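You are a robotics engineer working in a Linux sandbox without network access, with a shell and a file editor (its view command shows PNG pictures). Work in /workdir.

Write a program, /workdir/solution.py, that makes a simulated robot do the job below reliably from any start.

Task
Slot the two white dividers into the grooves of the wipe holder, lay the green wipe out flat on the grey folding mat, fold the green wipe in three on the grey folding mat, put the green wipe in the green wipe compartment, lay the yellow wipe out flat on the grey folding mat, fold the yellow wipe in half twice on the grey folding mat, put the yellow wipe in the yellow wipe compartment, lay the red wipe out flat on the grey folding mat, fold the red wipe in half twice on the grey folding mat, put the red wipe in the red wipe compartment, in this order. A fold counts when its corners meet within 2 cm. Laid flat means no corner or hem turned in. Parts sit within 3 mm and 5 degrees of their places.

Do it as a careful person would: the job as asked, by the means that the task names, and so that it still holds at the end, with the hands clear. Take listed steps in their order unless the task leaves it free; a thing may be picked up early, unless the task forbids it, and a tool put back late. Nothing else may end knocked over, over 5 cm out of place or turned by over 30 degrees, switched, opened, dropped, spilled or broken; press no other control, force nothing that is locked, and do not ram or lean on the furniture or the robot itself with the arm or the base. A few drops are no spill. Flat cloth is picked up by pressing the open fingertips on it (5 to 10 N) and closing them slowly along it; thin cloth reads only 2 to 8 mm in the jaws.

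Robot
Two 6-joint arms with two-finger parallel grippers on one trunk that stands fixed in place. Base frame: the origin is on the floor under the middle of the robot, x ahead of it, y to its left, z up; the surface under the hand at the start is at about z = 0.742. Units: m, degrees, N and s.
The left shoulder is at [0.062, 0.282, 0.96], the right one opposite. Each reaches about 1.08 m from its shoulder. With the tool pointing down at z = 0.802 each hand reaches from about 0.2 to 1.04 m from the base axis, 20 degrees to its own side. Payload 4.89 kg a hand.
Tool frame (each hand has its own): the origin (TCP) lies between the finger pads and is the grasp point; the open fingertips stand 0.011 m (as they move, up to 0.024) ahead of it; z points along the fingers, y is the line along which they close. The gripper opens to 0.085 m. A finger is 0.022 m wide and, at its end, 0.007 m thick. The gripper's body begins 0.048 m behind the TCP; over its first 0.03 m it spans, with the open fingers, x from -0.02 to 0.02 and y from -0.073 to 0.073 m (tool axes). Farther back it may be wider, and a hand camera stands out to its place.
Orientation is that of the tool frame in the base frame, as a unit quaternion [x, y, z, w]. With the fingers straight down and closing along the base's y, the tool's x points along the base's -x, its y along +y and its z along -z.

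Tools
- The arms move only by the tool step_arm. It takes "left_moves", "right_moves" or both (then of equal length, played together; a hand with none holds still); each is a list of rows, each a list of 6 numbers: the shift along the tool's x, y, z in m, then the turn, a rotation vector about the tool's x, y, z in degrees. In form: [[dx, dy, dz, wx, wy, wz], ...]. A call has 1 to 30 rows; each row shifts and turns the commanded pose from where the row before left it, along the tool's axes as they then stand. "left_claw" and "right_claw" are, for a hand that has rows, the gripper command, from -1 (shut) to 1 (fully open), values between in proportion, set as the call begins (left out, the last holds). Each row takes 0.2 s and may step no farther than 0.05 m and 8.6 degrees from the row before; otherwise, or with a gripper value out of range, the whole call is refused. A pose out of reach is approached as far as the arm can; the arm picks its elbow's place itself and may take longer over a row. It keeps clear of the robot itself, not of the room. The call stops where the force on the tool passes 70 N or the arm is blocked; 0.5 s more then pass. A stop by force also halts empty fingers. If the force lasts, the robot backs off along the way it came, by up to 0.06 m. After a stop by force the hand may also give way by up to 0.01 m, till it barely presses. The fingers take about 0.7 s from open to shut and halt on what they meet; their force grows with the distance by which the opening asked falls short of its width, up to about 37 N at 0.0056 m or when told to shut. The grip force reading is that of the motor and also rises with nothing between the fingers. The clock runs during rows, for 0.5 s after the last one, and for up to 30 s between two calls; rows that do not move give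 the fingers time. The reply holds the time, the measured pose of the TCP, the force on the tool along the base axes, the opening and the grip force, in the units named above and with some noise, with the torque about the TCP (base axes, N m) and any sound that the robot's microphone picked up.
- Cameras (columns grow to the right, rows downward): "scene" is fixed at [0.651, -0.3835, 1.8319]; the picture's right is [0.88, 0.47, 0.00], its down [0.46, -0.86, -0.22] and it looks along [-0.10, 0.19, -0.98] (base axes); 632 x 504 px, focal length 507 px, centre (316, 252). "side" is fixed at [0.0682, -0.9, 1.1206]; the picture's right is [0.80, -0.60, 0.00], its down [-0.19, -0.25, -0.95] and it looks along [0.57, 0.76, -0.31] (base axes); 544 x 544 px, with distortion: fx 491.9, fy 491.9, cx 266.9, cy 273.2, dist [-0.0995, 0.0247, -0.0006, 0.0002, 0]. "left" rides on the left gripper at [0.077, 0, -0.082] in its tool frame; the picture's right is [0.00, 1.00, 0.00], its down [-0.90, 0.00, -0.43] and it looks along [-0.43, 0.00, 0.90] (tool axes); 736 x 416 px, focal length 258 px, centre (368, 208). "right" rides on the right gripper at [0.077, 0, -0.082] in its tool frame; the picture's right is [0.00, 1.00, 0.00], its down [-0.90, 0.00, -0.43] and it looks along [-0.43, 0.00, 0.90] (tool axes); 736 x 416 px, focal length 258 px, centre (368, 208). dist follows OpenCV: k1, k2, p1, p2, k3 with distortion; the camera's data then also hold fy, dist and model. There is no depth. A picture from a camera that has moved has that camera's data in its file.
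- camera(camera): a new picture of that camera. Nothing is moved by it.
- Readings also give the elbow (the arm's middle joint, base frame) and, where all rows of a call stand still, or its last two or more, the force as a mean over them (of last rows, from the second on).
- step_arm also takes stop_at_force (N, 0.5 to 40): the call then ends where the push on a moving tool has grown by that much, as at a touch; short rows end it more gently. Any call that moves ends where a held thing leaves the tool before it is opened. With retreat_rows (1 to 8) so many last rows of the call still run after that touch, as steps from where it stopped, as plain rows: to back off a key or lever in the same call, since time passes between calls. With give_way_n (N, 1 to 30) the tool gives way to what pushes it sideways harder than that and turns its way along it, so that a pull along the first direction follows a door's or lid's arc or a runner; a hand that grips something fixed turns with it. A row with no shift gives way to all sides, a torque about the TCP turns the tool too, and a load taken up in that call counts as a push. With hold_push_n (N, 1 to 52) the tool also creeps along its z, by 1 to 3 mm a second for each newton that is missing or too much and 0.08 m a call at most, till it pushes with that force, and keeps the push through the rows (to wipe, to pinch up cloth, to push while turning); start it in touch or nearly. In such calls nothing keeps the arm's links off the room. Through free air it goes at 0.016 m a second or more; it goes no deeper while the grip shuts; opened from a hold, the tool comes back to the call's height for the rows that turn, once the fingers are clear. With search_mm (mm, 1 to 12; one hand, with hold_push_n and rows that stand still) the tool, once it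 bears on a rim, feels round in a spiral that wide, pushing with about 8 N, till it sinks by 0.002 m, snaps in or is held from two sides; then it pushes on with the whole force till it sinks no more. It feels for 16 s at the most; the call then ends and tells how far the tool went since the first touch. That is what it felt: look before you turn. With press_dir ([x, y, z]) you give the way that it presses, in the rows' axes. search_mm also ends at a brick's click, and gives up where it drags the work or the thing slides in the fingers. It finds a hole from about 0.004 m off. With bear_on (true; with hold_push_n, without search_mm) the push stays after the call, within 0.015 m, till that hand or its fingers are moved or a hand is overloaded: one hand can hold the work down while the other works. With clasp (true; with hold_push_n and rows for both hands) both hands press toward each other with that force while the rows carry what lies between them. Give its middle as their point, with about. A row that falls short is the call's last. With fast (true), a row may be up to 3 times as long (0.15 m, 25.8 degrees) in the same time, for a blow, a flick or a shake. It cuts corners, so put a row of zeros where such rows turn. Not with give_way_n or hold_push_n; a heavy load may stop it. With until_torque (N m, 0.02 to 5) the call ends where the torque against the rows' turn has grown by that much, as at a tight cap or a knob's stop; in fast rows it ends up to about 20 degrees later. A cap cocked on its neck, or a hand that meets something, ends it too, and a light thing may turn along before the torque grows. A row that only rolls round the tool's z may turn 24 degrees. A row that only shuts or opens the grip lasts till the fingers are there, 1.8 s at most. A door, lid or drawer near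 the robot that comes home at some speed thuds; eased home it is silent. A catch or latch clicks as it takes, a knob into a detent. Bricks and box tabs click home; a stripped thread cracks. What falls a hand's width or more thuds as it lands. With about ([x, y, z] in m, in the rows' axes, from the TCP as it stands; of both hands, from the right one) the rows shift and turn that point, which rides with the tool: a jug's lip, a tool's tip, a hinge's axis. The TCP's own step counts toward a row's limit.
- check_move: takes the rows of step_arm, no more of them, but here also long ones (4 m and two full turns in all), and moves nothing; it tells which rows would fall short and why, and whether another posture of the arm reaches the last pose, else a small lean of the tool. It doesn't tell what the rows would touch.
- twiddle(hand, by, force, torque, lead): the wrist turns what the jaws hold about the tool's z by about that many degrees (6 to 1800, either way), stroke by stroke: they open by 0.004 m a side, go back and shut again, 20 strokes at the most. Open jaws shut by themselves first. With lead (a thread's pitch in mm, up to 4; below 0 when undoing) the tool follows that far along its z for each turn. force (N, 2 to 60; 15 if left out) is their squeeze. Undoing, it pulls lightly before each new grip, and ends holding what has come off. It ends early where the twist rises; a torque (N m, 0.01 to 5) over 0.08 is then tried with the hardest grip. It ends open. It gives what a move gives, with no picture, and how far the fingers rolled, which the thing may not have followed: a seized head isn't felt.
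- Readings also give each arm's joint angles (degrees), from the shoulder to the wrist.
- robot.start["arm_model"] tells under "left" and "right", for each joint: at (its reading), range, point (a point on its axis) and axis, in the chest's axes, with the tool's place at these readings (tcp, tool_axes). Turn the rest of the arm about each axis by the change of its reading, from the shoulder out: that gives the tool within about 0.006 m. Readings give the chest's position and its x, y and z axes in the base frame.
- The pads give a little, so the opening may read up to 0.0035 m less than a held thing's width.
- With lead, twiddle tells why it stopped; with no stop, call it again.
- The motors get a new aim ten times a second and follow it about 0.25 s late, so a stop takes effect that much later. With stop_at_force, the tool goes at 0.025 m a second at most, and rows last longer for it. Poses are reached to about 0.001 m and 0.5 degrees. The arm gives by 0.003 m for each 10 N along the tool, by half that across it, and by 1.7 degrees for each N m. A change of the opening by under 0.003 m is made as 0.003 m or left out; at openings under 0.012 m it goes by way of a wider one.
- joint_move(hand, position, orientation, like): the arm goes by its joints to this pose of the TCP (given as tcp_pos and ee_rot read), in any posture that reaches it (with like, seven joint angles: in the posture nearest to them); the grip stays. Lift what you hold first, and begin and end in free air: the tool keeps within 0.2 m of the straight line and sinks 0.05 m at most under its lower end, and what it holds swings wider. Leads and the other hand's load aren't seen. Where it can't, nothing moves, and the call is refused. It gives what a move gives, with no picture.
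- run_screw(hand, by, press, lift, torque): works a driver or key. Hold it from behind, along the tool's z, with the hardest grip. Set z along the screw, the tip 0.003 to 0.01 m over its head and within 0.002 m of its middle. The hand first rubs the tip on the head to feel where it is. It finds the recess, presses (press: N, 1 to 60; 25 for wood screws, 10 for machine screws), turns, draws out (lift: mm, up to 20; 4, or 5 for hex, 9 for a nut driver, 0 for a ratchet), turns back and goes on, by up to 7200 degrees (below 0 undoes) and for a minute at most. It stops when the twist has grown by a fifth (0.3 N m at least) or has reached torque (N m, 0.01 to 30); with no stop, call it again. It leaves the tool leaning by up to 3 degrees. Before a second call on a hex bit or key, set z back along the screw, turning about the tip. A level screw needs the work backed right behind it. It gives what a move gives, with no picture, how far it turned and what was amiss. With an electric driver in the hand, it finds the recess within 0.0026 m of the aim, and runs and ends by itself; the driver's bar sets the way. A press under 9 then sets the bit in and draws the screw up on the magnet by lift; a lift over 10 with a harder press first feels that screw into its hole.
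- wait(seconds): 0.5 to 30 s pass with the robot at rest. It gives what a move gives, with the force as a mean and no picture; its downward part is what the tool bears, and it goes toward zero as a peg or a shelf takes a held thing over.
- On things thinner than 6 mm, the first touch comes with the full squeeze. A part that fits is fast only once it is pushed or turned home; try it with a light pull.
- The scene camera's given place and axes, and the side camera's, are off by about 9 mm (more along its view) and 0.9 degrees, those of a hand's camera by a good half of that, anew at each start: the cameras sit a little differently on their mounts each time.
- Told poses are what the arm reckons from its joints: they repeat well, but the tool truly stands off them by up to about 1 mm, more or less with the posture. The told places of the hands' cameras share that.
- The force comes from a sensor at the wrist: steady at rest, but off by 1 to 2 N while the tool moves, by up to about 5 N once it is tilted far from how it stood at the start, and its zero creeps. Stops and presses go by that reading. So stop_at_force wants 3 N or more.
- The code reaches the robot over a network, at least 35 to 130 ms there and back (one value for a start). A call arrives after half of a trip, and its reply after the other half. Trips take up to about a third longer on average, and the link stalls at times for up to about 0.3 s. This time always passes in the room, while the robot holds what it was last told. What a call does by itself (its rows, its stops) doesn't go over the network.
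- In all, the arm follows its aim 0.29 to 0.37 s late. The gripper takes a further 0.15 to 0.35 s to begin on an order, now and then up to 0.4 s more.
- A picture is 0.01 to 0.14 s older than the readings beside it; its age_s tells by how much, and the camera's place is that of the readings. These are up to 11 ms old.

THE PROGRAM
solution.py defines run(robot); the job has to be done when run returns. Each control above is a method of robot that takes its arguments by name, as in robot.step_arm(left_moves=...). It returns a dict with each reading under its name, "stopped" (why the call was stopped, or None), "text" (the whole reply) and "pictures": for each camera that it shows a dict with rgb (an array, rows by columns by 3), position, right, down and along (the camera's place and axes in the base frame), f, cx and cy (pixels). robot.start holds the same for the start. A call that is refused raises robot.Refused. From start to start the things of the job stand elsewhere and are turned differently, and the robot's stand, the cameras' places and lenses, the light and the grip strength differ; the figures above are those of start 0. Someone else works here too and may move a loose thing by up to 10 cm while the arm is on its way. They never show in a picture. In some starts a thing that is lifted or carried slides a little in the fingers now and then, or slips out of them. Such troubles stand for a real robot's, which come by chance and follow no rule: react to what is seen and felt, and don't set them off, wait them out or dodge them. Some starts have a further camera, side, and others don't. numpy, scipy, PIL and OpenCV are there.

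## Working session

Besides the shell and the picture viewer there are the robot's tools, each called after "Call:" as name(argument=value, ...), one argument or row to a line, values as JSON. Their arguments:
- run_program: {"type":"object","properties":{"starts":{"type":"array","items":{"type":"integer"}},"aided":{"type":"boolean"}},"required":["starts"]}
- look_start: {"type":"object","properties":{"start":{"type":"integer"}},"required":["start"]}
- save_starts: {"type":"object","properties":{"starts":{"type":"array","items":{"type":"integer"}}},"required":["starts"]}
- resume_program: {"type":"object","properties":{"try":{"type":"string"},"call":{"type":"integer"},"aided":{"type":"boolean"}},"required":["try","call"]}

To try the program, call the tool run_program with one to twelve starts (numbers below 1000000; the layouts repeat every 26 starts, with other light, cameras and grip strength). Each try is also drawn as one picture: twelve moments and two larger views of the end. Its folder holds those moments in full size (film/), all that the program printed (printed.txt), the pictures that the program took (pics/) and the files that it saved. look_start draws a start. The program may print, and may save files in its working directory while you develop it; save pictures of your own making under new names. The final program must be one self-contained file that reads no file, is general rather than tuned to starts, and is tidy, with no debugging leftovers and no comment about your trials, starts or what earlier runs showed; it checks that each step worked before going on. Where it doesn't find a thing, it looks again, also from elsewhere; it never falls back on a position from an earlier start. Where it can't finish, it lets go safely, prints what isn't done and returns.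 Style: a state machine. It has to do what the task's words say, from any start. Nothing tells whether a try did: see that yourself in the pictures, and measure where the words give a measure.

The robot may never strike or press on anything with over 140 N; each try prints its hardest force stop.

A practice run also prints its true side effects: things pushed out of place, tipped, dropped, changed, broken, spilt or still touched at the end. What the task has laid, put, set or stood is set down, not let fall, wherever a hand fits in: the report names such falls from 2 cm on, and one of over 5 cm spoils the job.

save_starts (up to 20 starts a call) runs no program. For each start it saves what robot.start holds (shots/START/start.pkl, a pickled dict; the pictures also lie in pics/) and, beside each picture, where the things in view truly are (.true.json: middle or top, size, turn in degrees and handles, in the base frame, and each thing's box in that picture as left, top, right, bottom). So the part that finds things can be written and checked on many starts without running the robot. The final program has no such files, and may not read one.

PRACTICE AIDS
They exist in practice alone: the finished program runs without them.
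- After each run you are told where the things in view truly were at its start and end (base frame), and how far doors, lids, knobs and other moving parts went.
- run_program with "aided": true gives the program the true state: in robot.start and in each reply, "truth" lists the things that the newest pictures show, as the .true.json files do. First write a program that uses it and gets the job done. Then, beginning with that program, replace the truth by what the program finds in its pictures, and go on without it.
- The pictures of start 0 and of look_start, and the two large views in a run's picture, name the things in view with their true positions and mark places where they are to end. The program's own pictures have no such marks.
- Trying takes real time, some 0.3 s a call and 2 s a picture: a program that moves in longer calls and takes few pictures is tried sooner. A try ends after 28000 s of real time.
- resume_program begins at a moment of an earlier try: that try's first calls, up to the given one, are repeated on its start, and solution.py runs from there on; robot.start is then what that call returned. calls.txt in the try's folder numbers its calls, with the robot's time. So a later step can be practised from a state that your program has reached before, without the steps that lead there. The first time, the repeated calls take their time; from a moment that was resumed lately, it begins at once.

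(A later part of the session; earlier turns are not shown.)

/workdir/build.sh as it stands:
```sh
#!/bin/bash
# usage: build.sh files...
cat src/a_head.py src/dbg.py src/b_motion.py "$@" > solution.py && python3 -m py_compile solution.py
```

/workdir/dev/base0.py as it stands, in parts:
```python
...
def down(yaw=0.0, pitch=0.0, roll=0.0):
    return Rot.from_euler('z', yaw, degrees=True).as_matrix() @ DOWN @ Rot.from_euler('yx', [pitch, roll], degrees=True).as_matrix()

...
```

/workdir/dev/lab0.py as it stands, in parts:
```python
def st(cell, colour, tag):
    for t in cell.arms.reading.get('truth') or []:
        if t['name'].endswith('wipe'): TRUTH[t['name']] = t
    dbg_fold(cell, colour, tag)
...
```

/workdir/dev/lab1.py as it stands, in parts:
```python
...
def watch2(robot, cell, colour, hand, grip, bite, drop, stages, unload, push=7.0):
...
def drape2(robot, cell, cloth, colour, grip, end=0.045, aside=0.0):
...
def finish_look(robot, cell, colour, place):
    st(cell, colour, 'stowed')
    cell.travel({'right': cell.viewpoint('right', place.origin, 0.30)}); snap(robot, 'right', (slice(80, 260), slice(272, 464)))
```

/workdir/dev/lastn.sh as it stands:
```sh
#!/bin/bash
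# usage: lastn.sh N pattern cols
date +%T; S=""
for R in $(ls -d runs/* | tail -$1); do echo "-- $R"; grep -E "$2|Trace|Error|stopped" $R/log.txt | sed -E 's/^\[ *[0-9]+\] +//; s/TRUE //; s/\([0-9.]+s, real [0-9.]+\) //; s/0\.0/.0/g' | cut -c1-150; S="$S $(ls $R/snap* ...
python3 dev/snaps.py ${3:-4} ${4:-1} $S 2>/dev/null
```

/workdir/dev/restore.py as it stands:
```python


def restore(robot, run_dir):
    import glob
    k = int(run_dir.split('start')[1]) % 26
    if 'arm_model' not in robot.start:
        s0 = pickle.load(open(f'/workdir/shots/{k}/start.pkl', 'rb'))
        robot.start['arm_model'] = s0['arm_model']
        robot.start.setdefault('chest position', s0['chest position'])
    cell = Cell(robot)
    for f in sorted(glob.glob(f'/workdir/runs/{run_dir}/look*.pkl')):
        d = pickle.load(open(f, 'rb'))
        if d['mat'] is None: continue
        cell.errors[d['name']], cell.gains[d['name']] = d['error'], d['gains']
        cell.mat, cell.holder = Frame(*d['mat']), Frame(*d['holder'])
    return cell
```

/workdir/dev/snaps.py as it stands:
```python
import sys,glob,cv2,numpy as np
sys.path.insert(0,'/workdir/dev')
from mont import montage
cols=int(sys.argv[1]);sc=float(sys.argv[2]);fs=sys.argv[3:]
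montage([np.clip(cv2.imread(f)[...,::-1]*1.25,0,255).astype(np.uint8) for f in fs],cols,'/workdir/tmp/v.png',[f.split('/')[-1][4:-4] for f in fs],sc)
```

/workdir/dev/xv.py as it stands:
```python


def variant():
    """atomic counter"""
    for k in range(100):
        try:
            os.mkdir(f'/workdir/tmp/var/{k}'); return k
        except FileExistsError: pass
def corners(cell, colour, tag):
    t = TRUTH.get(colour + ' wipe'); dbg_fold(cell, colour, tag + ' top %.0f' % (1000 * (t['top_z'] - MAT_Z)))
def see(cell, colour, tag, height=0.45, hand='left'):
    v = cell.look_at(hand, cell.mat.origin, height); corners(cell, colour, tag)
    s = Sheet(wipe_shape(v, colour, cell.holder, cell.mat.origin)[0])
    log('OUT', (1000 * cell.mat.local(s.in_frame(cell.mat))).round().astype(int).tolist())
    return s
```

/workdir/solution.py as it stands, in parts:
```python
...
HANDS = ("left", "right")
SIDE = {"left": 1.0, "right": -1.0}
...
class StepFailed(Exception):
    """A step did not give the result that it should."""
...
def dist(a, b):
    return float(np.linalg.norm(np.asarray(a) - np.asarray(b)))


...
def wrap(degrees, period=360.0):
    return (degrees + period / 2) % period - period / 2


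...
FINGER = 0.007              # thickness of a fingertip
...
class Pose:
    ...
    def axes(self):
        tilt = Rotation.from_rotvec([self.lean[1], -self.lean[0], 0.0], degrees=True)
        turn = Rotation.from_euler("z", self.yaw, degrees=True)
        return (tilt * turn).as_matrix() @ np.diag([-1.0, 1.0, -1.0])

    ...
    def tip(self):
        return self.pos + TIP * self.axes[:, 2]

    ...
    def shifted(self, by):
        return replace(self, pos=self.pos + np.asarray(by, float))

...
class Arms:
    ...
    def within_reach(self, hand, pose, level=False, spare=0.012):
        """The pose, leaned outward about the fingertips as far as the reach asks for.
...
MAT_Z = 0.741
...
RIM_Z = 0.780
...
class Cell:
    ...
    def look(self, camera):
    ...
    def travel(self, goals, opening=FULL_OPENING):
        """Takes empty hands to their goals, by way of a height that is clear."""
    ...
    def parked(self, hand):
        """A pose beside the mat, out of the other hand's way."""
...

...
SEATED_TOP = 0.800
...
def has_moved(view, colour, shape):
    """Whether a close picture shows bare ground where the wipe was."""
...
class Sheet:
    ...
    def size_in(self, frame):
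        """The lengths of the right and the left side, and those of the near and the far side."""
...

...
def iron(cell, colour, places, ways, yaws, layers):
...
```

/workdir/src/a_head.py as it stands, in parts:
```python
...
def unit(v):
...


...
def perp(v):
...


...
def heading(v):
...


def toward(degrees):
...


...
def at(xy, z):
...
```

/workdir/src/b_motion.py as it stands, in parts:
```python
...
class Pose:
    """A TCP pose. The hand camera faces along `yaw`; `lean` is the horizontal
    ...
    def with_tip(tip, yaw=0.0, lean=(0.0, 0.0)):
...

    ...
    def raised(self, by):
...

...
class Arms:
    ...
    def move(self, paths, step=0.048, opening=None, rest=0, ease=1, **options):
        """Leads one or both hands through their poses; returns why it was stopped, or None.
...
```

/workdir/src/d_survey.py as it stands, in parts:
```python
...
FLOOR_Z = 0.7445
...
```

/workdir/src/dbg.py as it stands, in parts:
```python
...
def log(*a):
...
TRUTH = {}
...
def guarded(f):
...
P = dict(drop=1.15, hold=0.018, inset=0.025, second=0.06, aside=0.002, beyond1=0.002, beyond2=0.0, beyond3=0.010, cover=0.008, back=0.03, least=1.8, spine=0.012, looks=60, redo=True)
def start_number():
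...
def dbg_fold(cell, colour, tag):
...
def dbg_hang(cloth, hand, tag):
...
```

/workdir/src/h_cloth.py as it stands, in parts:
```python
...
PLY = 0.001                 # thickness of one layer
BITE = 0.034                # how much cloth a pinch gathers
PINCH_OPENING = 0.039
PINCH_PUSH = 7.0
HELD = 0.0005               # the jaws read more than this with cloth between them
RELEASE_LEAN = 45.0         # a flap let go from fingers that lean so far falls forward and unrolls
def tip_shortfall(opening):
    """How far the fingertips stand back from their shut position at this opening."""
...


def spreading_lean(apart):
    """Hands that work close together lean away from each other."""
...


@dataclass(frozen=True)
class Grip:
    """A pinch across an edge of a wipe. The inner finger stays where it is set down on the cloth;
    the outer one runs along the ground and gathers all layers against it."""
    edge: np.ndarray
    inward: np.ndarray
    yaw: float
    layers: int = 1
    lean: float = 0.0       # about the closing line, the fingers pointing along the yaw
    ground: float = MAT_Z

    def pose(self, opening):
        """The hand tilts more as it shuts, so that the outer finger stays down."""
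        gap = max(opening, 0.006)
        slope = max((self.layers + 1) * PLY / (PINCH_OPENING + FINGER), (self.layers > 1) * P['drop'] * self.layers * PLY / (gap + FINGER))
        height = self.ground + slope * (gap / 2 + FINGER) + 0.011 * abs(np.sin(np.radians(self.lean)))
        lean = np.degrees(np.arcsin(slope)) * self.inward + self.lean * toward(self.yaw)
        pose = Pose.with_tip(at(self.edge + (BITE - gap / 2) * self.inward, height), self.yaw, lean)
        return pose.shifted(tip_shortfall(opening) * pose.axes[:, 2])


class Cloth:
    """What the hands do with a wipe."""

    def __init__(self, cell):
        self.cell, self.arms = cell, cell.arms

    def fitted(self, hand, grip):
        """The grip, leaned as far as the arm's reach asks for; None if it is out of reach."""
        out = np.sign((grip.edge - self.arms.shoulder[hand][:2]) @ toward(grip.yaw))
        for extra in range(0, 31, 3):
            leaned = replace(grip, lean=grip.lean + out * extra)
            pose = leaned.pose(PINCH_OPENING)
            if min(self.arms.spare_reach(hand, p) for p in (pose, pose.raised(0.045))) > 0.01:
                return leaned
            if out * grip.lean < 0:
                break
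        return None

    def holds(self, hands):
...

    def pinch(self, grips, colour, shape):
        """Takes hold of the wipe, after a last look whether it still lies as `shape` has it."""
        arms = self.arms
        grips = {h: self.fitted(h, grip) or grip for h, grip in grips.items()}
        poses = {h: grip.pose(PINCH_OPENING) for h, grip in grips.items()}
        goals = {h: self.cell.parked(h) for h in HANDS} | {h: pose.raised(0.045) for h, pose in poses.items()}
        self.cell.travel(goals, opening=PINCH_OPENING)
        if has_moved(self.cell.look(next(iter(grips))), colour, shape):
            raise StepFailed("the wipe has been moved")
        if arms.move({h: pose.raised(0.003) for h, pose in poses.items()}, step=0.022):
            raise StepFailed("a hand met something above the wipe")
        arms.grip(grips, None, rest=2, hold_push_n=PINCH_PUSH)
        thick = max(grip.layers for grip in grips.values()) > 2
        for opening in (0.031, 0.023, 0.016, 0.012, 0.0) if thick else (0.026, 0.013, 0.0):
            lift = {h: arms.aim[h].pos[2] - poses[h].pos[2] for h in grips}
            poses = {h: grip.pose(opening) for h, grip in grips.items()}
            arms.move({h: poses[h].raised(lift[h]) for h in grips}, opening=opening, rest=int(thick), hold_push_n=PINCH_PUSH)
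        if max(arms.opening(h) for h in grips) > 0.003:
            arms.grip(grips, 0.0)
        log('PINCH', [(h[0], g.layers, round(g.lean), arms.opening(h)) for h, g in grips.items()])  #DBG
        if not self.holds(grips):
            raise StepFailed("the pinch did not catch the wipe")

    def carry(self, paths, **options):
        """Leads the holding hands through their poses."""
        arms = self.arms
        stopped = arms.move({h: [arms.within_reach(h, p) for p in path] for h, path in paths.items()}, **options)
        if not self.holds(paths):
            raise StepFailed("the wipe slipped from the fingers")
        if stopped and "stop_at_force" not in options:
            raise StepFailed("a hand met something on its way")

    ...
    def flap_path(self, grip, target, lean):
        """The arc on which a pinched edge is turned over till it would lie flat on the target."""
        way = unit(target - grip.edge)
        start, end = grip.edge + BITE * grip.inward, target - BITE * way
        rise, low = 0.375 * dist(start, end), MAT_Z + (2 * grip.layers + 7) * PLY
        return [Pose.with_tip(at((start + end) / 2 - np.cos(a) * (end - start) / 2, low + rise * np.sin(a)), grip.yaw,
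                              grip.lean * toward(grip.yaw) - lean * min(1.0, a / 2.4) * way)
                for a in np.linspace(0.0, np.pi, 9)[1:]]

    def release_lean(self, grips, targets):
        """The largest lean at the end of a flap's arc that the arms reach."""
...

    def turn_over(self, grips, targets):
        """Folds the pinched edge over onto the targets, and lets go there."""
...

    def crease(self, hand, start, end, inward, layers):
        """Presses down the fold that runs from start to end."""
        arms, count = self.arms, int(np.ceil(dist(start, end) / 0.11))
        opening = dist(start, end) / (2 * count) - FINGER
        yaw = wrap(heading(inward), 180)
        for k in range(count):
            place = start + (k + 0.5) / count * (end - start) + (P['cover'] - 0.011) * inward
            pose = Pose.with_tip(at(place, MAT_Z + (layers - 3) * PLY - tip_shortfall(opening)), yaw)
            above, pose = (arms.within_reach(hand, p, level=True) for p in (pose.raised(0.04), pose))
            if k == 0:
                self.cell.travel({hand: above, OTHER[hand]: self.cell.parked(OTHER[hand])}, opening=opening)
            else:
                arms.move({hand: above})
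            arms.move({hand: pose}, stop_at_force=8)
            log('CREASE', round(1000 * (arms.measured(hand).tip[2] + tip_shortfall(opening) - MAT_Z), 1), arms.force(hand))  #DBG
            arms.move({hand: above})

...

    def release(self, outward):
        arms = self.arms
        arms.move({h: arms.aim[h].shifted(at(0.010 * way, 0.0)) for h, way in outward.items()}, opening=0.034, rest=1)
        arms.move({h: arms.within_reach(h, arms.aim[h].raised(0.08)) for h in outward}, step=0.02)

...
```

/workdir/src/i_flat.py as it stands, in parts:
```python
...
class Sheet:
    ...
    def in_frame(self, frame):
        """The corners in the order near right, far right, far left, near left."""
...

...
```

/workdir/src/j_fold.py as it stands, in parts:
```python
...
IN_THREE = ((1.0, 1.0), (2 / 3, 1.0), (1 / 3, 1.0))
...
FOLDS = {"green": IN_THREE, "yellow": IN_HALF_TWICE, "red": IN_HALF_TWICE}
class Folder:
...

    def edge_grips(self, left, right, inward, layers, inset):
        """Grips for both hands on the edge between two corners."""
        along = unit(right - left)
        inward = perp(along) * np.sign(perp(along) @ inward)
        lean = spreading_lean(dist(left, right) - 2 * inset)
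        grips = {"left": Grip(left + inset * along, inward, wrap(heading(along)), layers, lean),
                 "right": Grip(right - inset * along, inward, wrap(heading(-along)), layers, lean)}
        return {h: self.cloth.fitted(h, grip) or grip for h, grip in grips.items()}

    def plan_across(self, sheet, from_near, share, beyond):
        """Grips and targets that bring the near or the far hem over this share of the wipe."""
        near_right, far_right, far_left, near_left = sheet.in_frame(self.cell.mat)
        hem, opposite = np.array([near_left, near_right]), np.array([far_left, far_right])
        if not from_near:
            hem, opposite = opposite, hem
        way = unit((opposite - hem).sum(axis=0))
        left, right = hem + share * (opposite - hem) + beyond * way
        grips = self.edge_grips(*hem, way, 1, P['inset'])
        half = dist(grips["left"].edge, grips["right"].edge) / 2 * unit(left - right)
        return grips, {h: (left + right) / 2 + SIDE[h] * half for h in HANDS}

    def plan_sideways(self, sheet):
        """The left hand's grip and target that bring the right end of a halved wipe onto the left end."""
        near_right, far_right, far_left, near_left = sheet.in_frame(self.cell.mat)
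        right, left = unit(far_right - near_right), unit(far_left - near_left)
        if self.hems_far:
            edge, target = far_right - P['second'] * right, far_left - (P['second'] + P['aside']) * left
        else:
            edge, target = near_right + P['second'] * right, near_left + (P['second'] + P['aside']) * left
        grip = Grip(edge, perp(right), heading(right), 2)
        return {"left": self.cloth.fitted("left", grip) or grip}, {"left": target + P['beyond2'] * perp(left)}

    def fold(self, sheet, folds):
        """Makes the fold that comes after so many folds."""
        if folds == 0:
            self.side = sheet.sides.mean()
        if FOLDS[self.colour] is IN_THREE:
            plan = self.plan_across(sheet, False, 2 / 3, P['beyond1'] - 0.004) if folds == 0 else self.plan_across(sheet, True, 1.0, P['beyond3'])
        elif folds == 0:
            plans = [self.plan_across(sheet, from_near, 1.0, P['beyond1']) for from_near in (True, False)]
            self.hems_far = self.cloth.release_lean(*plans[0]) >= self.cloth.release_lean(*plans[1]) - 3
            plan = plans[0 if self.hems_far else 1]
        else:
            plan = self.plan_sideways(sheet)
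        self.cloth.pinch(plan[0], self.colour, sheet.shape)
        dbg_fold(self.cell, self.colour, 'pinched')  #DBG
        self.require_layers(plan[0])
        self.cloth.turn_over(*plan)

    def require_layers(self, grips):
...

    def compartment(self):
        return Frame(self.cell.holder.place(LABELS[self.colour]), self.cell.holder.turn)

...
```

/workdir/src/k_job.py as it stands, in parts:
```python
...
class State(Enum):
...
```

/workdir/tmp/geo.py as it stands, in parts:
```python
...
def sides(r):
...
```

View /workdir/tmp/v.png

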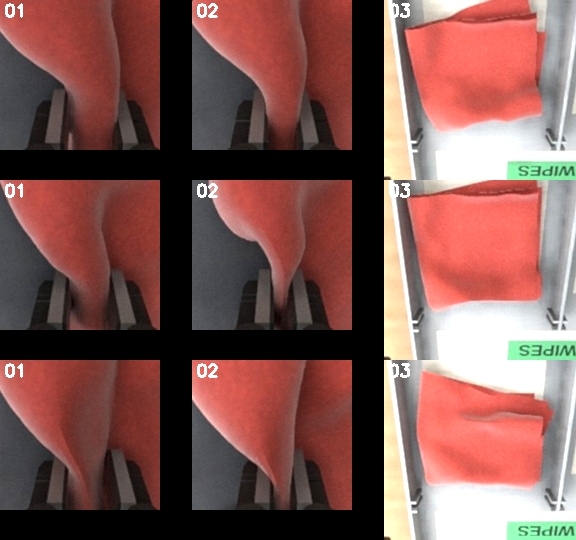

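```bash
cd /workdir; cat > dev/e22.py <<'EOF'
def pat_ridge(robot, cell, colour, place, yaw, xs):
    arms = cell.arms
    for x in xs:
        p = Pose.with_tip(at(place.place((x, 0.0)), FLOOR_Z + 0.006 - tip_shortfall(0.0)), yaw)
        arms.move({'right': [p.raised(0.045), p]}, opening=0.0, step=0.02, rest=1)
        arms.move({'right': p.raised(0.045)})
    st(cell, colour, 'patted')
def run(robot):
    cell = restore(robot, '025_start22'); arms = cell.arms; cloth = Cloth(cell); colour = P['colour'] = 'red'
    v = variant()
    s = see(cell, colour, 'before')
    nr, fr, fl, nl = s.in_frame(cell.mat)
    along = unit(fr - nr)
    bite, drop, push, n, shift = [(0.050, 0.001, 9, 7, 0), (0.046, 0.002, 9, 6, 0), (0.055, 0.0015, 9, 7, 0), (0.050, 0.0015, 9, 7, -0.025)][v]
    grip = Grip((nr + fr) / 2 + shift * along, perp(along), heading(along), 4)
    watch2(robot, cell, colour, 'right', grip, bite, drop, np.linspace(bite + 0.005, 0.017, n + 1)[1:], 0.004, push); st(cell, colour, 'pinched')
    place = drape2(robot, cell, cloth, colour, grip, 0.080 - bite, shift)
    cloth.release({'right': toward(place.turn)})
    st(cell, colour, 'released')
    pat_ridge(robot, cell, colour, place, arms.aim['right'].yaw, (0.080 - bite + 0.008,))
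    finish_look(robot, cell, colour, place)
run = guarded(run)
EOF
rm -rf tmp/var; mkdir -p tmp/var; ./build.sh src/[c-j]_*.py dev/restore.py dev/xv.py dev/lab0.py dev/lab1.py dev/e22.py
```

```text
(no output)
```

Call:
resume_program(
  try="040_start22",
  call=100,
  aided=true,
)

```text
start 22: the program ran to its end; ended at 203 s after 25 calls; force stops 0; side effects: none; picture: runs/050_start22/film.png
truly, at the start (base frame, m): white divider middle [0.701, -0.365, 0.78], turned -90.0 degrees; white divider middle [0.745, -0.365, 0.78], turned -90.0 degrees; green wipe middle [0.773, 0.044, 0.754], its own corners [[0.785, 0.085, 0.741], [0.719, 0.136, 0.751], [0.746, -0.054, 0.741], [0.843, -0.058, 0.743]], 34% lying open; grey folding mat top [0.488, -0.005, 0.741], turned -90.0 degrees; green wipe compartment top [0.594, -0.373, 0.744], turned -90.0 degrees; yellow wipe middle [0.43, 0.308, 0.756], its own corners [[0.41, 0.272, 0.741], [0.478, 0.209, 0.756], [0.455, 0.411, 0.741], [0.35, 0.363, 0.742]], 28% lying open; yellow wipe compartment top [0.432, -0.287, 0.744], turned -90.0 degrees; red wipe middle [0.723, 0.383, 0.755], its own corners [[0.694, 0.367, 0.741], [0.645, 0.306, 0.748], [0.828, 0.4, 0.741], [0.799, 0.49, 0.742]], 35% lying open; red wipe compartment top [0.432, -0.459, 0.744], turned -90.0 degrees
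truly, at the end (base frame, m): white divider middle [0.701, -0.365, 0.78], turned -90.0 degrees; white divider middle [0.745, -0.365, 0.78], turned -90.0 degrees; green wipe middle [0.773, 0.044, 0.754], its own corners [[0.785, 0.085, 0.741], [0.719, 0.136, 0.751], [0.746, -0.054, 0.741], [0.843, -0.058, 0.743]], 34% lying open; grey folding mat top [0.488, -0.005, 0.741], turned -90.0 degrees; green wipe compartment top [0.594, -0.373, 0.744], turned -90.0 degrees; yellow wipe middle [0.43, 0.308, 0.756], its own corners [[0.41, 0.272, 0.741], [0.478, 0.209, 0.756], [0.455, 0.411, 0.741], [0.35, 0.363, 0.742]], 28% lying open; yellow wipe compartment top [0.432, -0.287, 0.744], turned -90.0 degrees; red wipe middle [0.435, -0.462, 0.75], its own corners [[0.364, -0.401, 0.751], [0.371, -0.406, 0.764], [0.369, -0.4, 0.745], [0.367, -0.401, 0.749]], 24% lying open; red wipe compartment top [0.432, -0.459, 0.744], turned -90.0 degrees
```

Call:
resume_program(
  try="040_start22",
  call=100,
  aided=true,
)

```text
start 22: the program ran to its end; ended at 208 s after 24 calls; force stops 0; side effects: none; picture: runs/051_start22/film.png
truly, at the start (base frame, m): white divider middle [0.701, -0.365, 0.78], turned -90.0 degrees; white divider middle [0.745, -0.365, 0.78], turned -90.0 degrees; green wipe middle [0.773, 0.044, 0.754], its own corners [[0.785, 0.085, 0.741], [0.719, 0.136, 0.751], [0.746, -0.054, 0.741], [0.843, -0.058, 0.743]], 34% lying open; grey folding mat top [0.488, -0.005, 0.741], turned -90.0 degrees; green wipe compartment top [0.594, -0.373, 0.744], turned -90.0 degrees; yellow wipe middle [0.43, 0.308, 0.756], its own corners [[0.41, 0.272, 0.741], [0.478, 0.209, 0.756], [0.455, 0.411, 0.741], [0.35, 0.363, 0.742]],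 28% lying open; yellow wipe compartment top [0.432, -0.287, 0.744], turned -90.0 degrees; red wipe middle [0.723, 0.383, 0.755], its own corners [[0.694, 0.367, 0.741], [0.645, 0.306, 0.748], [0.828, 0.4, 0.741], [0.799, 0.49, 0.742]], 35% lying open; red wipe compartment top [0.432, -0.459, 0.744], turned -90.0 degrees
truly, at the end (base frame, m): white divider middle [0.701, -0.365, 0.78], turned -90.0 degrees; white divider middle [0.745, -0.365, 0.78], turned -90.0 degrees; green wipe middle [0.773, 0.044, 0.754], its own corners [[0.785, 0.085, 0.741], [0.719, 0.136, 0.751], [0.746, -0.054, 0.741], [0.843, -0.058, 0.743]], 34% lying open; grey folding mat top [0.488, -0.005, 0.741], turned -90.0 degrees; green wipe compartment top [0.594, -0.373, 0.744], turned -90.0 degrees; yellow wipe middle [0.43, 0.308, 0.756], its own corners [[0.41, 0.272, 0.741], [0.478, 0.209, 0.756], [0.455, 0.411, 0.741], [0.35, 0.363, 0.742]], 28% lying open; yellow wipe compartment top [0.432, -0.287, 0.744], turned -90.0 degrees; red wipe middle [0.433, -0.457, 0.75], its own corners [[0.367, -0.395, 0.75], [0.373, -0.399, 0.764], [0.361, -0.393, 0.746], [0.37, -0.393, 0.749]], 25% lying open; red wipe compartment top [0.432, -0.459, 0.744], turned -90.0 degrees
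```

Call:
resume_program(
  try="040_start22",
  call=100,
  aided=true,
)

```text
start 22: the program ran to its end; ended at 206 s after 25 calls; force stops 0; side effects: none; picture: runs/052_start22/film.png
truly, at the start (base frame, m): white divider middle [0.701, -0.365, 0.78], turned -90.0 degrees; white divider middle [0.745, -0.365, 0.78], turned -90.0 degrees; green wipe middle [0.773, 0.044, 0.754], its own corners [[0.785, 0.085, 0.741], [0.719, 0.136, 0.751], [0.746, -0.054, 0.741], [0.843, -0.058, 0.743]], 34% lying open; grey folding mat top [0.488, -0.005, 0.741], turned -90.0 degrees; green wipe compartment top [0.594, -0.373, 0.744], turned -90.0 degrees; yellow wipe middle [0.43, 0.308, 0.756], its own corners [[0.41, 0.272, 0.741], [0.478, 0.209, 0.756], [0.455, 0.411, 0.741], [0.35, 0.363, 0.742]], 28% lying open; yellow wipe compartment top [0.432, -0.287, 0.744], turned -90.0 degrees; red wipe middle [0.723, 0.383, 0.755], its own corners [[0.694, 0.367, 0.741], [0.645, 0.306, 0.748], [0.828, 0.4, 0.741], [0.799, 0.49, 0.742]], 35% lying open; red wipe compartment top [0.432, -0.459, 0.744], turned -90.0 degrees
truly, at the end (base frame, m): white divider middle [0.701, -0.365, 0.78], turned -90.0 degrees; white divider middle [0.745, -0.365, 0.78], turned -90.0 degrees; green wipe middle [0.773, 0.044, 0.754], its own corners [[0.785, 0.085, 0.741], [0.719, 0.136, 0.751], [0.746, -0.054, 0.741], [0.843, -0.058, 0.743]], 34% lying open; grey folding mat top [0.488, -0.005, 0.741], turned -90.0 degrees; green wipe compartment top [0.594, -0.373, 0.744], turned -90.0 degrees; yellow wipe middle [0.43, 0.308, 0.756], its own corners [[0.41, 0.272, 0.741], [0.478, 0.209, 0.756], [0.455, 0.411, 0.741], [0.35, 0.363, 0.742]], 28%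 lying open; yellow wipe compartment top [0.432, -0.287, 0.744], turned -90.0 degrees; red wipe middle [0.44, -0.46, 0.75], its own corners [[0.369, -0.401, 0.752], [0.384, -0.401, 0.764], [0.369, -0.398, 0.745], [0.374, -0.397, 0.749]], 24% lying open; red wipe compartment top [0.432, -0.459, 0.744], turned -90.0 degrees
```

Call:
resume_program(
  try="040_start22",
  call=100,
  aided=true,
)

```text
start 22: the program ran to its end; ended at 209 s after 25 calls; force stops 0; side effects: none; picture: runs/053_start22/film.png
truly, at the start (base frame, m): white divider middle [0.701, -0.365, 0.78], turned -90.0 degrees; white divider middle [0.745, -0.365, 0.78], turned -90.0 degrees; green wipe middle [0.773, 0.044, 0.754], its own corners [[0.785, 0.085, 0.741], [0.719, 0.136, 0.751], [0.746, -0.054, 0.741], [0.843, -0.058, 0.743]], 34% lying open; grey folding mat top [0.488, -0.005, 0.741], turned -90.0 degrees; green wipe compartment top [0.594, -0.373, 0.744], turned -90.0 degrees; yellow wipe middle [0.43, 0.308, 0.756], its own corners [[0.41, 0.272, 0.741], [0.478, 0.209, 0.756], [0.455, 0.411, 0.741], [0.35, 0.363, 0.742]], 28% lying open; yellow wipe compartment top [0.432, -0.287, 0.744], turned -90.0 degrees; red wipe middle [0.723, 0.383, 0.755], its own corners [[0.694, 0.367, 0.741], [0.645, 0.306, 0.748], [0.828, 0.4, 0.741], [0.799, 0.49, 0.742]], 35% lying open; red wipe compartment top [0.432, -0.459, 0.744], turned -90.0 degrees
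truly, at the end (base frame, m): white divider middle [0.701, -0.365, 0.78], turned -90.0 degrees; white divider middle [0.745, -0.365, 0.78], turned -90.0 degrees; green wipe middle [0.773, 0.044, 0.754], its own corners [[0.785, 0.085, 0.741], [0.719, 0.136, 0.751], [0.746, -0.054, 0.741], [0.843, -0.058, 0.743]], 34% lying open; grey folding mat top [0.488, -0.005, 0.741], turned -90.0 degrees; green wipe compartment top [0.594, -0.373, 0.744], turned -90.0 degrees; yellow wipe middle [0.43, 0.308, 0.756], its own corners [[0.41, 0.272, 0.741], [0.478, 0.209, 0.756], [0.455, 0.411, 0.741], [0.35, 0.363, 0.742]], 28% lying open; yellow wipe compartment top [0.432, -0.287, 0.744], turned -90.0 degrees; red wipe middle [0.439, -0.466, 0.749], its own corners [[0.37, -0.402, 0.751], [0.378, -0.403, 0.764], [0.372, -0.404, 0.745], [0.372, -0.401, 0.748]], 26% lying open; red wipe compartment top [0.432, -0.459, 0.744], turned -90.0 degrees
```

```bash
cd /workdir; dev/lastn.sh 4 'TRUE (rel|sto)|PINCH|HANG h' 6 1
```

```text
19:13:56
-- runs/050_start22
PINCH stage .0176 ['-0.8/T-0.15', '-0.8/T-0.32', '-0.8/T-0.25', '-0.8/T-0.13', '-0.8/T-0.14', '-0.8/T0.13', '-0.3/T-.01']
PINCH .0044
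HANG high .0044 -16,59,-100 -25,53,-92 0,59,-101 -8,59,-101
released r 0.24 -124,-396,10 -117,-401,23 -119,-395,4 -121,-396,8 max2d 9 3d 20
stowed r 0.24 -124,-396,10 -117,-401,23 -119,-395,4 -121,-396,8 max2d 9 3d 20
-- runs/051_start22
PINCH stage .0181 ['-0.3/T-0.17', '-1.5/T-0.16', '-1.5/T-0.18', '-1.5/T-.09', '-1.5/T.02', '-1.5/T-.05']
PINCH .0053
HANG high .0044 -17,64,-98 -26,59,-87 2,65,-113 -8,61,-100
released r 0.24 -121,-390,10 -113,-394,23 -127,-387,5 -118,-388,8 max2d 16 3d 24
stowed r 0.25 -121,-390,9 -115,-394,23 -127,-388,5 -118,-388,8 max2d 13 3d 22
-- runs/052_start22
PINCH stage .0172 ['-0.7/T-0.13', '-0.7/T-0.35', '-0.7/T-0.24', '-0.7/T-0.16', '-0.7/T-0.14', '-1.9/T-.04', '-1.9/T.06']
PINCH .0076
HANG high .0063 -18,60,-98 -29,55,-78 8,50,-108 -8,47,-103
released r 0.24 -119,-396,11 -104,-396,23 -118,-393,4 -114,-392,8 max2d 15 3d 24
stowed r 0.24 -119,-396,11 -104,-396,23 -119,-393,4 -114,-392,8 max2d 15 3d 24
-- runs/053_start22
PINCH stage .0176 ['-1.1/T-.08', '-1.1/T-0.31', '-1.1/T-0.27', '-1.1/T-0.17', '-1.1/T-0.10', '-1.1/T-0.18', '-1.1/T-0.15']
PINCH .0076
HANG high .0067 -34,67,-105 -46,66,-95 -14,67,-109 -26,64,-106
released r 0.26 -118,-397,11 -110,-398,23 -116,-399,4 -116,-396,7 max2d 8 3d 20
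stowed r 0.26 -118,-397,10 -110,-398,23 -116,-399,4 -116,-396,7 max2d 8 3d 20
```

```bash
cd /workdir; python3 - <<'EOF'
import re,glob,collections
d=collections.defaultdict(list)
for f in sorted(glob.glob('runs/0*/log.txt')):
    last=None
    for l in open(f):
        if 'STATE' in l: last=l.split('STATE')[1].split()[0]
        m=re.search(r'PINCH (\[\(.*\)\])',l)
        if m:
            try:
                for t in eval(m.group(1).replace('np.float64','')):
                    if len(t)==4: d[(last,t[1])].append(round(t[3]*1e4))
            except Exception as e: pass
for k,v in d.items(): print(k,sorted(collections.Counter(v).items()))
EOF
cat src/d_survey.py | head -40; cat dev/folds.py; cat dev/plan.py; cat build.sh
```

```text
('DRAW_OUT', 2) [(0, 1), (23, 2), (24, 1), (25, 2), (27, 4), (32, 1), (36, 2), (39, 2), (40, 4), (64, 2), (67, 1), (71, 1), (76, 1), (84, 1)]
('SPREAD', 1) [(0, 1), (16, 3), (17, 1), (19, 3), (20, 3), (21, 3), (23, 8), (24, 7), (25, 13), (27, 27), (28, 10), (29, 9), (31, 4), (32, 15), (35, 5), (36, 16), (39, 3), (40, 9), (43, 2), (44, 12), (45, 3), (48, 6), (49, 3), (51, 2), (53, 2), (59, 4), (64, 2), (67, 2), (72, 2), (73, 1), (80, 2), (81, 2), (84, 2), (112, 1)]
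('FOLD', 1) [(16, 3), (20, 3), (21, 2), (23, 6), (24, 1), (25, 4), (27, 6), (28, 2), (29, 3), (32, 4), (35, 1), (36, 2), (37, 1), (39, 2), (40, 1), (45, 3), (48, 1), (60, 1), (64, 1), (68, 1), (73, 1), (76, 1), (80, 1), (85, 1)]
('STOW', 3) [(27, 1), (32, 8), (36, 5), (40, 5), (43, 1), (44, 1), (45, 1), (48, 1), (53, 1), (59, 1), (61, 1), (65, 1), (67, 1), (73, 2), (88, 1), (96, 1)]
('FOLD', 2) [(28, 1), (29, 1), (44, 2), (49, 1), (59, 1), (63, 1), (64, 1), (67, 3), (76, 1), (101, 1)]
('STOW', 4) [(37, 1), (40, 1), (48, 1), (64, 1), (71, 1), (80, 1), (81, 1), (84, 1), (92, 1), (101, 1), (104, 1)]
('DRAW_OUT', 0) [(0, 2), (25, 1), (27, 1), (31, 1), (32, 1), (35, 1), (36, 1), (45, 1), (48, 1)]
(None, 0) [(21, 1), (29, 1)]
(None, 2) [(29, 2), (53, 1), (57, 1), (61, 3), (63, 2), (67, 2)]
(None, 1) [(23, 3), (27, 1)]

# ---------------------------------------------------------------- the holder and the mat

# The holder's frame has its origin where the line of the grooves crosses the middle wall.
FLOOR_Z = 0.7445
RIM_Z = 0.780
LABELS = {"red": (-0.091, -0.086), "yellow": (-0.091, 0.086), "green": (0.071, 0.0)}
LABEL_HALF = (0.030, 0.055)
COMPARTMENT_HALF = {"red": (0.084, 0.084), "yellow": (0.084, 0.084), "green": (0.064, 0.170)}
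HOLDER_MIDDLE = (-0.020, 0.0)
HOLDER_HALF = (0.159, 0.174)
MAT_HALF = (0.170, 0.185)
MAT_TINT = (0.975, 0.995, 1.03)
HUES = {"red": (-25.0, 17.0), "yellow": (38.0, 70.0), "green": (80.0, 175.0), "wood": (19.0, 38.0)}
CAMERA_DOUBT = {"scene": [0.007] * 3 + [0.012] * 3 + [0.01], "hand": [0.003] * 3 + [0.006] * 3 + [0.008]}


def hue_and_saturation(rgb):
    hsv = cv2.cvtColor(np.asarray(rgb, np.float32), cv2.COLOR_RGB2HSV)
    return wrap(hsv[..., 0]), hsv[..., 1]


def colour_mask(rgb, colour, least_saturation=0.24):
    hue, saturation = hue_and_saturation(rgb)
    low, high = HUES[colour]
    return (hue > low) & (hue < high) & (saturation > least_saturation) & (rgb.max(axis=-1) > 12)


def disc(radius):
    return cv2.getStructuringElement(cv2.MORPH_ELLIPSE, (2 * int(radius) + 1,) * 2)


def opened(mask, radius):
    return cv2.morphologyEx(mask.astype(np.uint8), cv2.MORPH_OPEN, disc(radius)) > 0


def closed(mask, radius):
    return cv2.morphologyEx(mask.astype(np.uint8), cv2.MORPH_CLOSE, disc(radius)) > 0


"""fold / stow lines: python3 dev/folds.py RUN colourletter starts..."""
import sys,re
run,c=sys.argv[1:3]
for k in sys.argv[3:]:
    print('==',k); col=None; st=None; last=None
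    for l in open(f'runs/{run}_start{k}/log.txt'):
        l=re.sub(r'^\[ *\d+\] +','',l.rstrip())
        m=re.search(r"STATE (\w+) \['(.)",l)
        if m:
            st,col=m.groups()
            if col in c and st=='FOLD' and last and 'look0' in last: print(last); last=None
            continue
        if col is None or col not in c: continue
        l=re.sub(r'\.0\b|\.(?=[ \]])','',l); l=re.sub(r' +',' ',l).replace("'",'').replace(', ',',').replace('[ ','[').replace('TRUE ','')
        if l.startswith('look0'): last=l
        elif re.match(r'(look[12] |STOWED|SIZE|BEYOND|FAILED|HANG|CREASE )',l) or (st in('STOW','FOLD') and re.match('PINCH|lean' if st=='FOLD' else 'PINCH|pinched',l)):
            print(' '+l, end='\n' if not re.match('PINCH|lean|BEYOND|CREASE|look[12]',l) else '')
PLAN = {9: (['green'], True, 0.008), 3: (['green'], True, 0.02), 1: (['red'], True, 0.008), 22: (['red'], True, 0.02), 4: (['yellow'], True, 0.008), 5: (['red'], True, 0.02)}
#!/bin/bash
# usage: build.sh files...
cat src/a_head.py src/dbg.py src/b_motion.py "$@" > solution.py && python3 -m py_compile solution.py
```

```bash
cd /workdir; cp -r src old/src_v4; python3 - <<'EOF'
import re
s=open('src/h_cloth.py').read()

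s=s.replace('''BITE = 0.034                # how much cloth a pinch gathers
PINCH_OPENING = 0.039
PINCH_PUSH = 7.0
''','''BITE = 0.034                # how much cloth a pinch gathers at a hem
SPINE_BITE = 0.050          # and at a fold, where the inner layers have to be caught as well
PINCH_OPENING = 0.039
''')

a=s.index('@dataclass(frozen=True)\nclass Grip:'); b=s.index('class Cloth:')
s=s[:a]+'''@dataclass(frozen=True)
class Grip:
    """A pinch across an edge of a wipe. The inner finger stays where it is set down on the cloth;
    the outer one runs along the ground and gathers all layers against it."""
    edge: np.ndarray
    inward: np.ndarray
    yaw: float
    layers: int = 1
    lean: float = 0.0       # about the closing line, the fingers pointing along the yaw
    ground: float = MAT_Z
    spine: bool = False     # the edge is a fold: the inner finger bears down, so that no layer slides under it

    @property
    def bite(self):
        return SPINE_BITE if self.spine else BITE

    @property
    def opening(self):
        return self.bite + 0.005

    def pose(self, opening):
        """The hand tilts more as it shuts, so that the outer finger stays down."""
        gap = max(opening, 0.006)
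        if self.spine:
            slope = 0.3 * self.layers * PLY / (gap + FINGER)
        else:
            slope = max((self.layers + 1) * PLY / (self.opening + FINGER), (self.layers > 1) * 1.15 * self.layers * PLY / (gap + FINGER))
        height = self.ground + slope * (gap / 2 + FINGER) + 0.011 * abs(np.sin(np.radians(self.lean)))
        lean = np.degrees(np.arcsin(slope)) * self.inward + self.lean * toward(self.yaw)
        pose = Pose.with_tip(at(self.edge + (self.bite - gap / 2) * self.inward, height), self.yaw, lean)
        return pose.shifted(tip_shortfall(opening) * pose.axes[:, 2])


'''+s[b:]

s=s.replace("pose = leaned.pose(PINCH_OPENING)","pose = leaned.pose(grip.opening)")

a=s.index('    def pinch(self'); b=s.index('    def carry(self')
s=s[:a]+'''    def pinch(self, grips, colour, shape):
        """Takes hold of the wipe, after a last look whether it still lies as `shape` has it."""
        arms = self.arms
        grips = {h: self.fitted(h, grip) or grip for h, grip in grips.items()}
        spine, widest = any(g.spine for g in grips.values()), max(g.opening for g in grips.values())
        poses = {h: grip.pose(widest) for h, grip in grips.items()}
        goals = {h: self.cell.parked(h) for h in HANDS} | {h: pose.raised(0.045) for h, pose in poses.items()}
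        self.cell.travel(goals, opening=widest)
        if has_moved(self.cell.look(next(iter(grips))), colour, shape):
            raise StepFailed("the wipe has been moved")
        if arms.move({h: pose.raised(0.005 if spine else 0.003) for h, pose in poses.items()}, step=0.022):
            raise StepFailed("a hand met something above the wipe")
        push, stages = (9.0, np.linspace(widest, 0.017, 8)[1:]) if spine else (7.0, (0.026, 0.013, 0.0))
        arms.grip(grips, None, rest=2, hold_push_n=push)
        for opening in stages:
            lift = {h: arms.aim[h].pos[2] - poses[h].pos[2] for h in grips}
            poses = {h: grip.pose(opening) for h, grip in grips.items()}
            arms.move({h: poses[h].raised(lift[h]) for h in grips}, opening=opening, rest=int(spine), hold_push_n=push)
        if spine:
            arms.move({h: arms.aim[h].raised(0.004) for h in grips})
        if max(arms.opening(h) for h in grips) > 0.003:
            arms.grip(grips, 0.0)
        log('PINCH', [(h[0], g.layers, round(g.lean), arms.opening(h)) for h, g in grips.items()])  #DBG
        if not self.holds(grips):
            raise StepFailed("the pinch did not catch the wipe")

'''+s[b:]

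s=s.replace("rise, low = 0.375 * dist(start, end), MAT_Z","rise, low = (0.375 if grip.layers == 1 else P['rise2']) * dist(start, end), MAT_Z")

a=s.index('    def crease(self'); b=s.index('    def release(self')
s=s[:a]+'''    def iron(self, corners, ways, layers):
        """Pats down the corners of a flap: the shut fingers come from behind, tip over what stands up and press it."""
        arms = self.arms

        def poses(*places):
            return {h: [arms.within_reach(h, Pose.with_tip(at(corner - back * ways[h], MAT_Z + layers * PLY + up), arms.aim[h].yaw))
                        for back, up in places] for h, corner in corners.items()}

        arms.move(poses((0.044, 0.045), (0.042, 0.012)), opening=0.0, step=0.025)
        arms.move(poses((0.040, 0.007), (0.024, 0.011), (0.015, 0.007), (0.008, 0.0015)), step=0.009, rest=1)
        arms.move(poses((0.008, 0.05)), step=0.025)

    def drape_in(self, hand, grip, place, spine_middle):
        """Hangs a folded wipe outside the near wall of a compartment and draws it over the wall onto the floor."""
        here, yaw = self.arms.aim[hand].tip[:2], place.turn + wrap(grip.yaw - heading(-grip.inward))

        def inside(*places):
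            return [Pose.with_tip(at(place.place((x, spine_middle[1])), z), yaw) for x, z in places]

        lifted = [Pose.with_tip(at(here - back * grip.inward, z), grip.yaw) for back, z in ((0.03, MAT_Z + 0.08), (0.06, RIM_Z + 0.16))]
        self.carry({hand: lifted + inside((-0.13, RIM_Z + 0.16))}, step=0.035, ease=3)
        dbg_hang(self, hand, 'high %.4f' % self.arms.opening(hand))  #DBG
        self.carry({hand: inside((-0.13, RIM_Z + 0.08), (-0.06, RIM_Z + 0.07), (0.0, RIM_Z + 0.03),
                                 (spine_middle[0] - 0.036, FLOOR_Z + 0.010))}, step=0.022, ease=2)
        self.release({hand: toward(place.turn)})

    def lower_in(self, grips, targets):
        """Carries a strip by its long fold and sets it down on the holder's floor, with that fold on the targets."""
        def poses(*places):
            return {h: [Pose.with_tip(at(targets[h] + inside * g.inward, z), g.yaw, g.lean * toward(g.yaw)) for inside, z in places]
                    for h, g in grips.items()}

        high = SEATED_TOP + 0.09
        paths = poses((0.065, high))
        self.carry({h: [self.arms.aim[h].shifted(at(-0.015 * g.inward, high - MAT_Z))] + paths[h] for h, g in grips.items()}, step=0.03, ease=3)
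        dbg_hang(self, 'right', 'high %.4f %.4f' % (self.arms.opening('left'), self.arms.opening('right')))  #DBG
        self.carry(poses((0.065, FLOOR_Z + 0.05), (0.050, FLOOR_Z + 0.025), (0.036, FLOOR_Z + 0.009)), step=0.018, ease=2)
        dbg_hang(self, 'right', 'laid')  #DBG
        self.release({h: -grip.inward for h, grip in grips.items()})

'''+s[b:]
open('src/h_cloth.py','w').write(s)

s=open('src/j_fold.py').read()
a=s.index('    def edge_grips('); b=s.index('    def plan_across(')
s=s[:a]+'''    def edge_grips(self, left, right, inward, inset, **kind):
        """Grips for both hands on the edge between two corners."""
        along = unit(right - left)
        inward = perp(along) * np.sign(perp(along) @ inward)
        lean = spreading_lean(dist(left, right) - 2 * inset)
        grips = {"left": Grip(left + inset * along, inward, wrap(heading(along)), lean=lean, **kind),
                 "right": Grip(right - inset * along, inward, wrap(heading(-along)), lean=lean, **kind)}
        return {h: self.cloth.fitted(h, grip) or grip for h, grip in grips.items()}

'''+s[b:]
a=s.index('    def plan_across('); b=s.index('    def compartment(')
s=s[:a]+'''    def plan_across(self, sheet, from_near, share, beyond):
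        """Grips, their targets and the corners' targets that bring the near or the far hem over this share of the wipe."""
        near_right, far_right, far_left, near_left = sheet.in_frame(self.cell.mat)
        hem, opposite = np.array([near_left, near_right]), np.array([far_left, far_right])
        if not from_near:
            hem, opposite = opposite, hem
        way = unit((opposite - hem).sum(axis=0))
        left, right = hem + share * (opposite - hem) + beyond * way
        grips = self.edge_grips(*hem, way, P['inset'])
        targets = [{h: (left + right) / 2 + SIDE[h] * half * unit(left - right) for h in HANDS}
                   for half in (dist(grips["left"].edge, grips["right"].edge) / 2, dist(*hem) / 2 - 0.012)]
        return grips, *targets

    def plan_sideways(self, sheet):
        """The same for the left hand, which brings the right end of a halved wipe onto the left end."""
        near_right, far_right, far_left, near_left = sheet.in_frame(self.cell.mat)
        right, left = unit(far_right - near_right), unit(far_left - near_left)
        start, end, from_hems = (far_right, far_left, -1.0) if self.hems_far else (near_right, near_left, 1.0)
        grip = Grip(start + from_hems * P['second'] * right, perp(right), heading(right), 2)
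        targets = [{"left": end + from_hems * inset * left + P['beyond2'] * perp(left)} for inset in (P['second'] + P['aside'], 0.012)]
        return {"left": self.cloth.fitted("left", grip) or grip}, *targets

    def fold(self, sheet, folds):
        """Makes the fold that comes after so many folds."""
        if folds == 0:
            self.side = sheet.sides.mean()
        if FOLDS[self.colour] is IN_THREE:
            plan = self.plan_across(sheet, False, 2 / 3, P['beyond1'] - 0.004) if folds == 0 else self.plan_across(sheet, True, 1.0, P['beyond3'])
        elif folds == 0:
            plans = [self.plan_across(sheet, from_near, 1.0, P['beyond1']) for from_near in (True, False)]
            self.hems_far = self.cloth.release_lean(*plans[0][:2]) >= min(P['least_lean'], self.cloth.release_lean(*plans[1][:2]))
            plan = plans[0 if self.hems_far else 1]
        else:
            plan = self.plan_sideways(sheet)
        grips, targets, corners = plan
        self.cloth.pinch(grips, self.colour, sheet.shape)
        self.require_layers(grips)
        self.cloth.turn_over(grips, targets)
        dbg_now(self.cell, self.colour, 'turned')  #DBG
        layers = round(1 / np.prod(FOLDS[self.colour][folds + 1]) + 0.2)
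        self.cloth.iron(corners, {h: unit(targets[h] - grip.edge) for h, grip in grips.items()}, layers)

    def require_layers(self, grips):
        for hand, grip in grips.items():
            if grip.layers > 1 and self.cell.arms.opening(hand) < P['least']:
                raise StepFailed("the pinch did not catch all layers")

    def stow(self, sheet):
        """Takes up the wipe by its last fold, and lays it in its compartment."""
        near_right, far_right, far_left, near_left = sheet.in_frame(self.cell.mat)
        place, (depth, width) = self.compartment(), sheet.size_in(self.cell.mat).mean(axis=1)
        if FOLDS[self.colour] is IN_THREE:
            grips = self.edge_grips(near_left, near_right, sheet.middle - near_left, P['green_inset'], layers=3, spine=True)
            self.cloth.pinch(grips, self.colour, sheet.shape)
            dbg_now(self.cell, self.colour, 'pinched')  #DBG
            half = dist(grips["left"].edge, grips["right"].edge) / 2
            self.cloth.lower_in({h: replace(g, inward=toward(place.turn), yaw=place.turn - 90 * SIDE[h]) for h, g in grips.items()},
                                {h: place.place((-depth / 2, SIDE[h] * half)) for h in HANDS})
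        else:
            along, aside = unit(far_right - near_right), -P['spine'] if self.hems_far else P['spine']
            grip = Grip((near_right + far_right) / 2 + aside * along, perp(along), heading(along), 4, spine=True)
            self.cloth.pinch({"right": grip}, self.colour, sheet.shape)
            self.cloth.drape_in("right", grip, place, (width / 2, aside))

'''+s[b:]
open('src/j_fold.py','w').write(s)

s=open('src/dbg.py').read()
s=re.sub(r"P = dict\(.*\)\n","P = dict(hold=0.018, inset=0.025, second=0.04, aside=0.002, beyond1=0.002, beyond2=0.0, beyond3=0.006, least=0.0033, spine=0.015, looks=60, redo=True, rise2=0.28, least_lean=27, green_inset=0.04)\n",s)
s+='''def dbg_now(cell, colour, tag):
    for t in cell.arms.reading.get('truth') or []:
        if t['name'].endswith('wipe'): TRUTH[t['name']] = t
    dbg_fold(cell, colour, tag)
'''
open('src/dbg.py','w').write(s)
EOF
cat > dev/one.py <<'EOF'

class OneJob(Job):
    def next_thing(self):
        self.slots = []
        P['colour'] = self.colours[0] if self.colours else None
        return Job.next_thing(self)
def run(robot):
    k = start_number()
    P['redo'] = False; LIMITS[State.INSPECT_WIPE] = (14, State.INSPECT_WIPE)
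    job = OneJob(robot)
    job.colours, extra = PLAN[k]
    P.update(extra)
    job.run()
run = guarded(run)
EOF
cat > dev/plan.py <<'EOF'
PLAN = {10: (['green'], {}), 11: (['green'], {}), 13: (['green'], {}), 15: (['red'], {}), 16: (['yellow'], {}), 17: (['red'], {})}
EOF
./build.sh src/[c-k]_*.py dev/plan.py dev/one.py; grep -n "PINCH_PUSH" solution.py; python3 - <<'EOF'
import json,glob
for k in range(26):
    t=json.load(open(glob.glob(f'/workdir/shots/{k}/pics/*scene.true.json')[0]))
    t=t if isinstance(t,list) else t.get('things') or list(t.values())[0]
    m=[x for x in t if 'mat' in x['name']][0]
    print(k, [round(v,2) for v in (m.get('top') or m.get('centre'))[:2]], end='; ')
EOF
```

```text
0 [0.54, -0.01]; 1 [0.54, -0.01]; 2 [0.54, -0.1]; 3 [0.64, -0.01]; 4 [0.64, -0.01]; 5 [0.59, -0.01]; 6 [0.54, -0.1]; 7 [0.64, -0.06]; 8 [0.49, 0.04]; 9 [0.64, 0.04]; 10 [0.49, 0.04]; 11 [0.64, -0.01]; 12 [0.59, -0.1]; 13 [0.64, -0.01]; 14 [0.69, -0.1]; 15 [0.59, -0.1]; 16 [0.54, -0.06]; 17 [0.54, -0.06]; 18 [0.54, -0.1]; 19 [0.64, -0.1]; 20 [0.64, -0.06]; 21 [0.64, -0.01]; 22 [0.49, -0.01]; 23 [0.54, -0.1]; 24 [0.59, -0.1]; 25 [0.59, -0.06]; 
```

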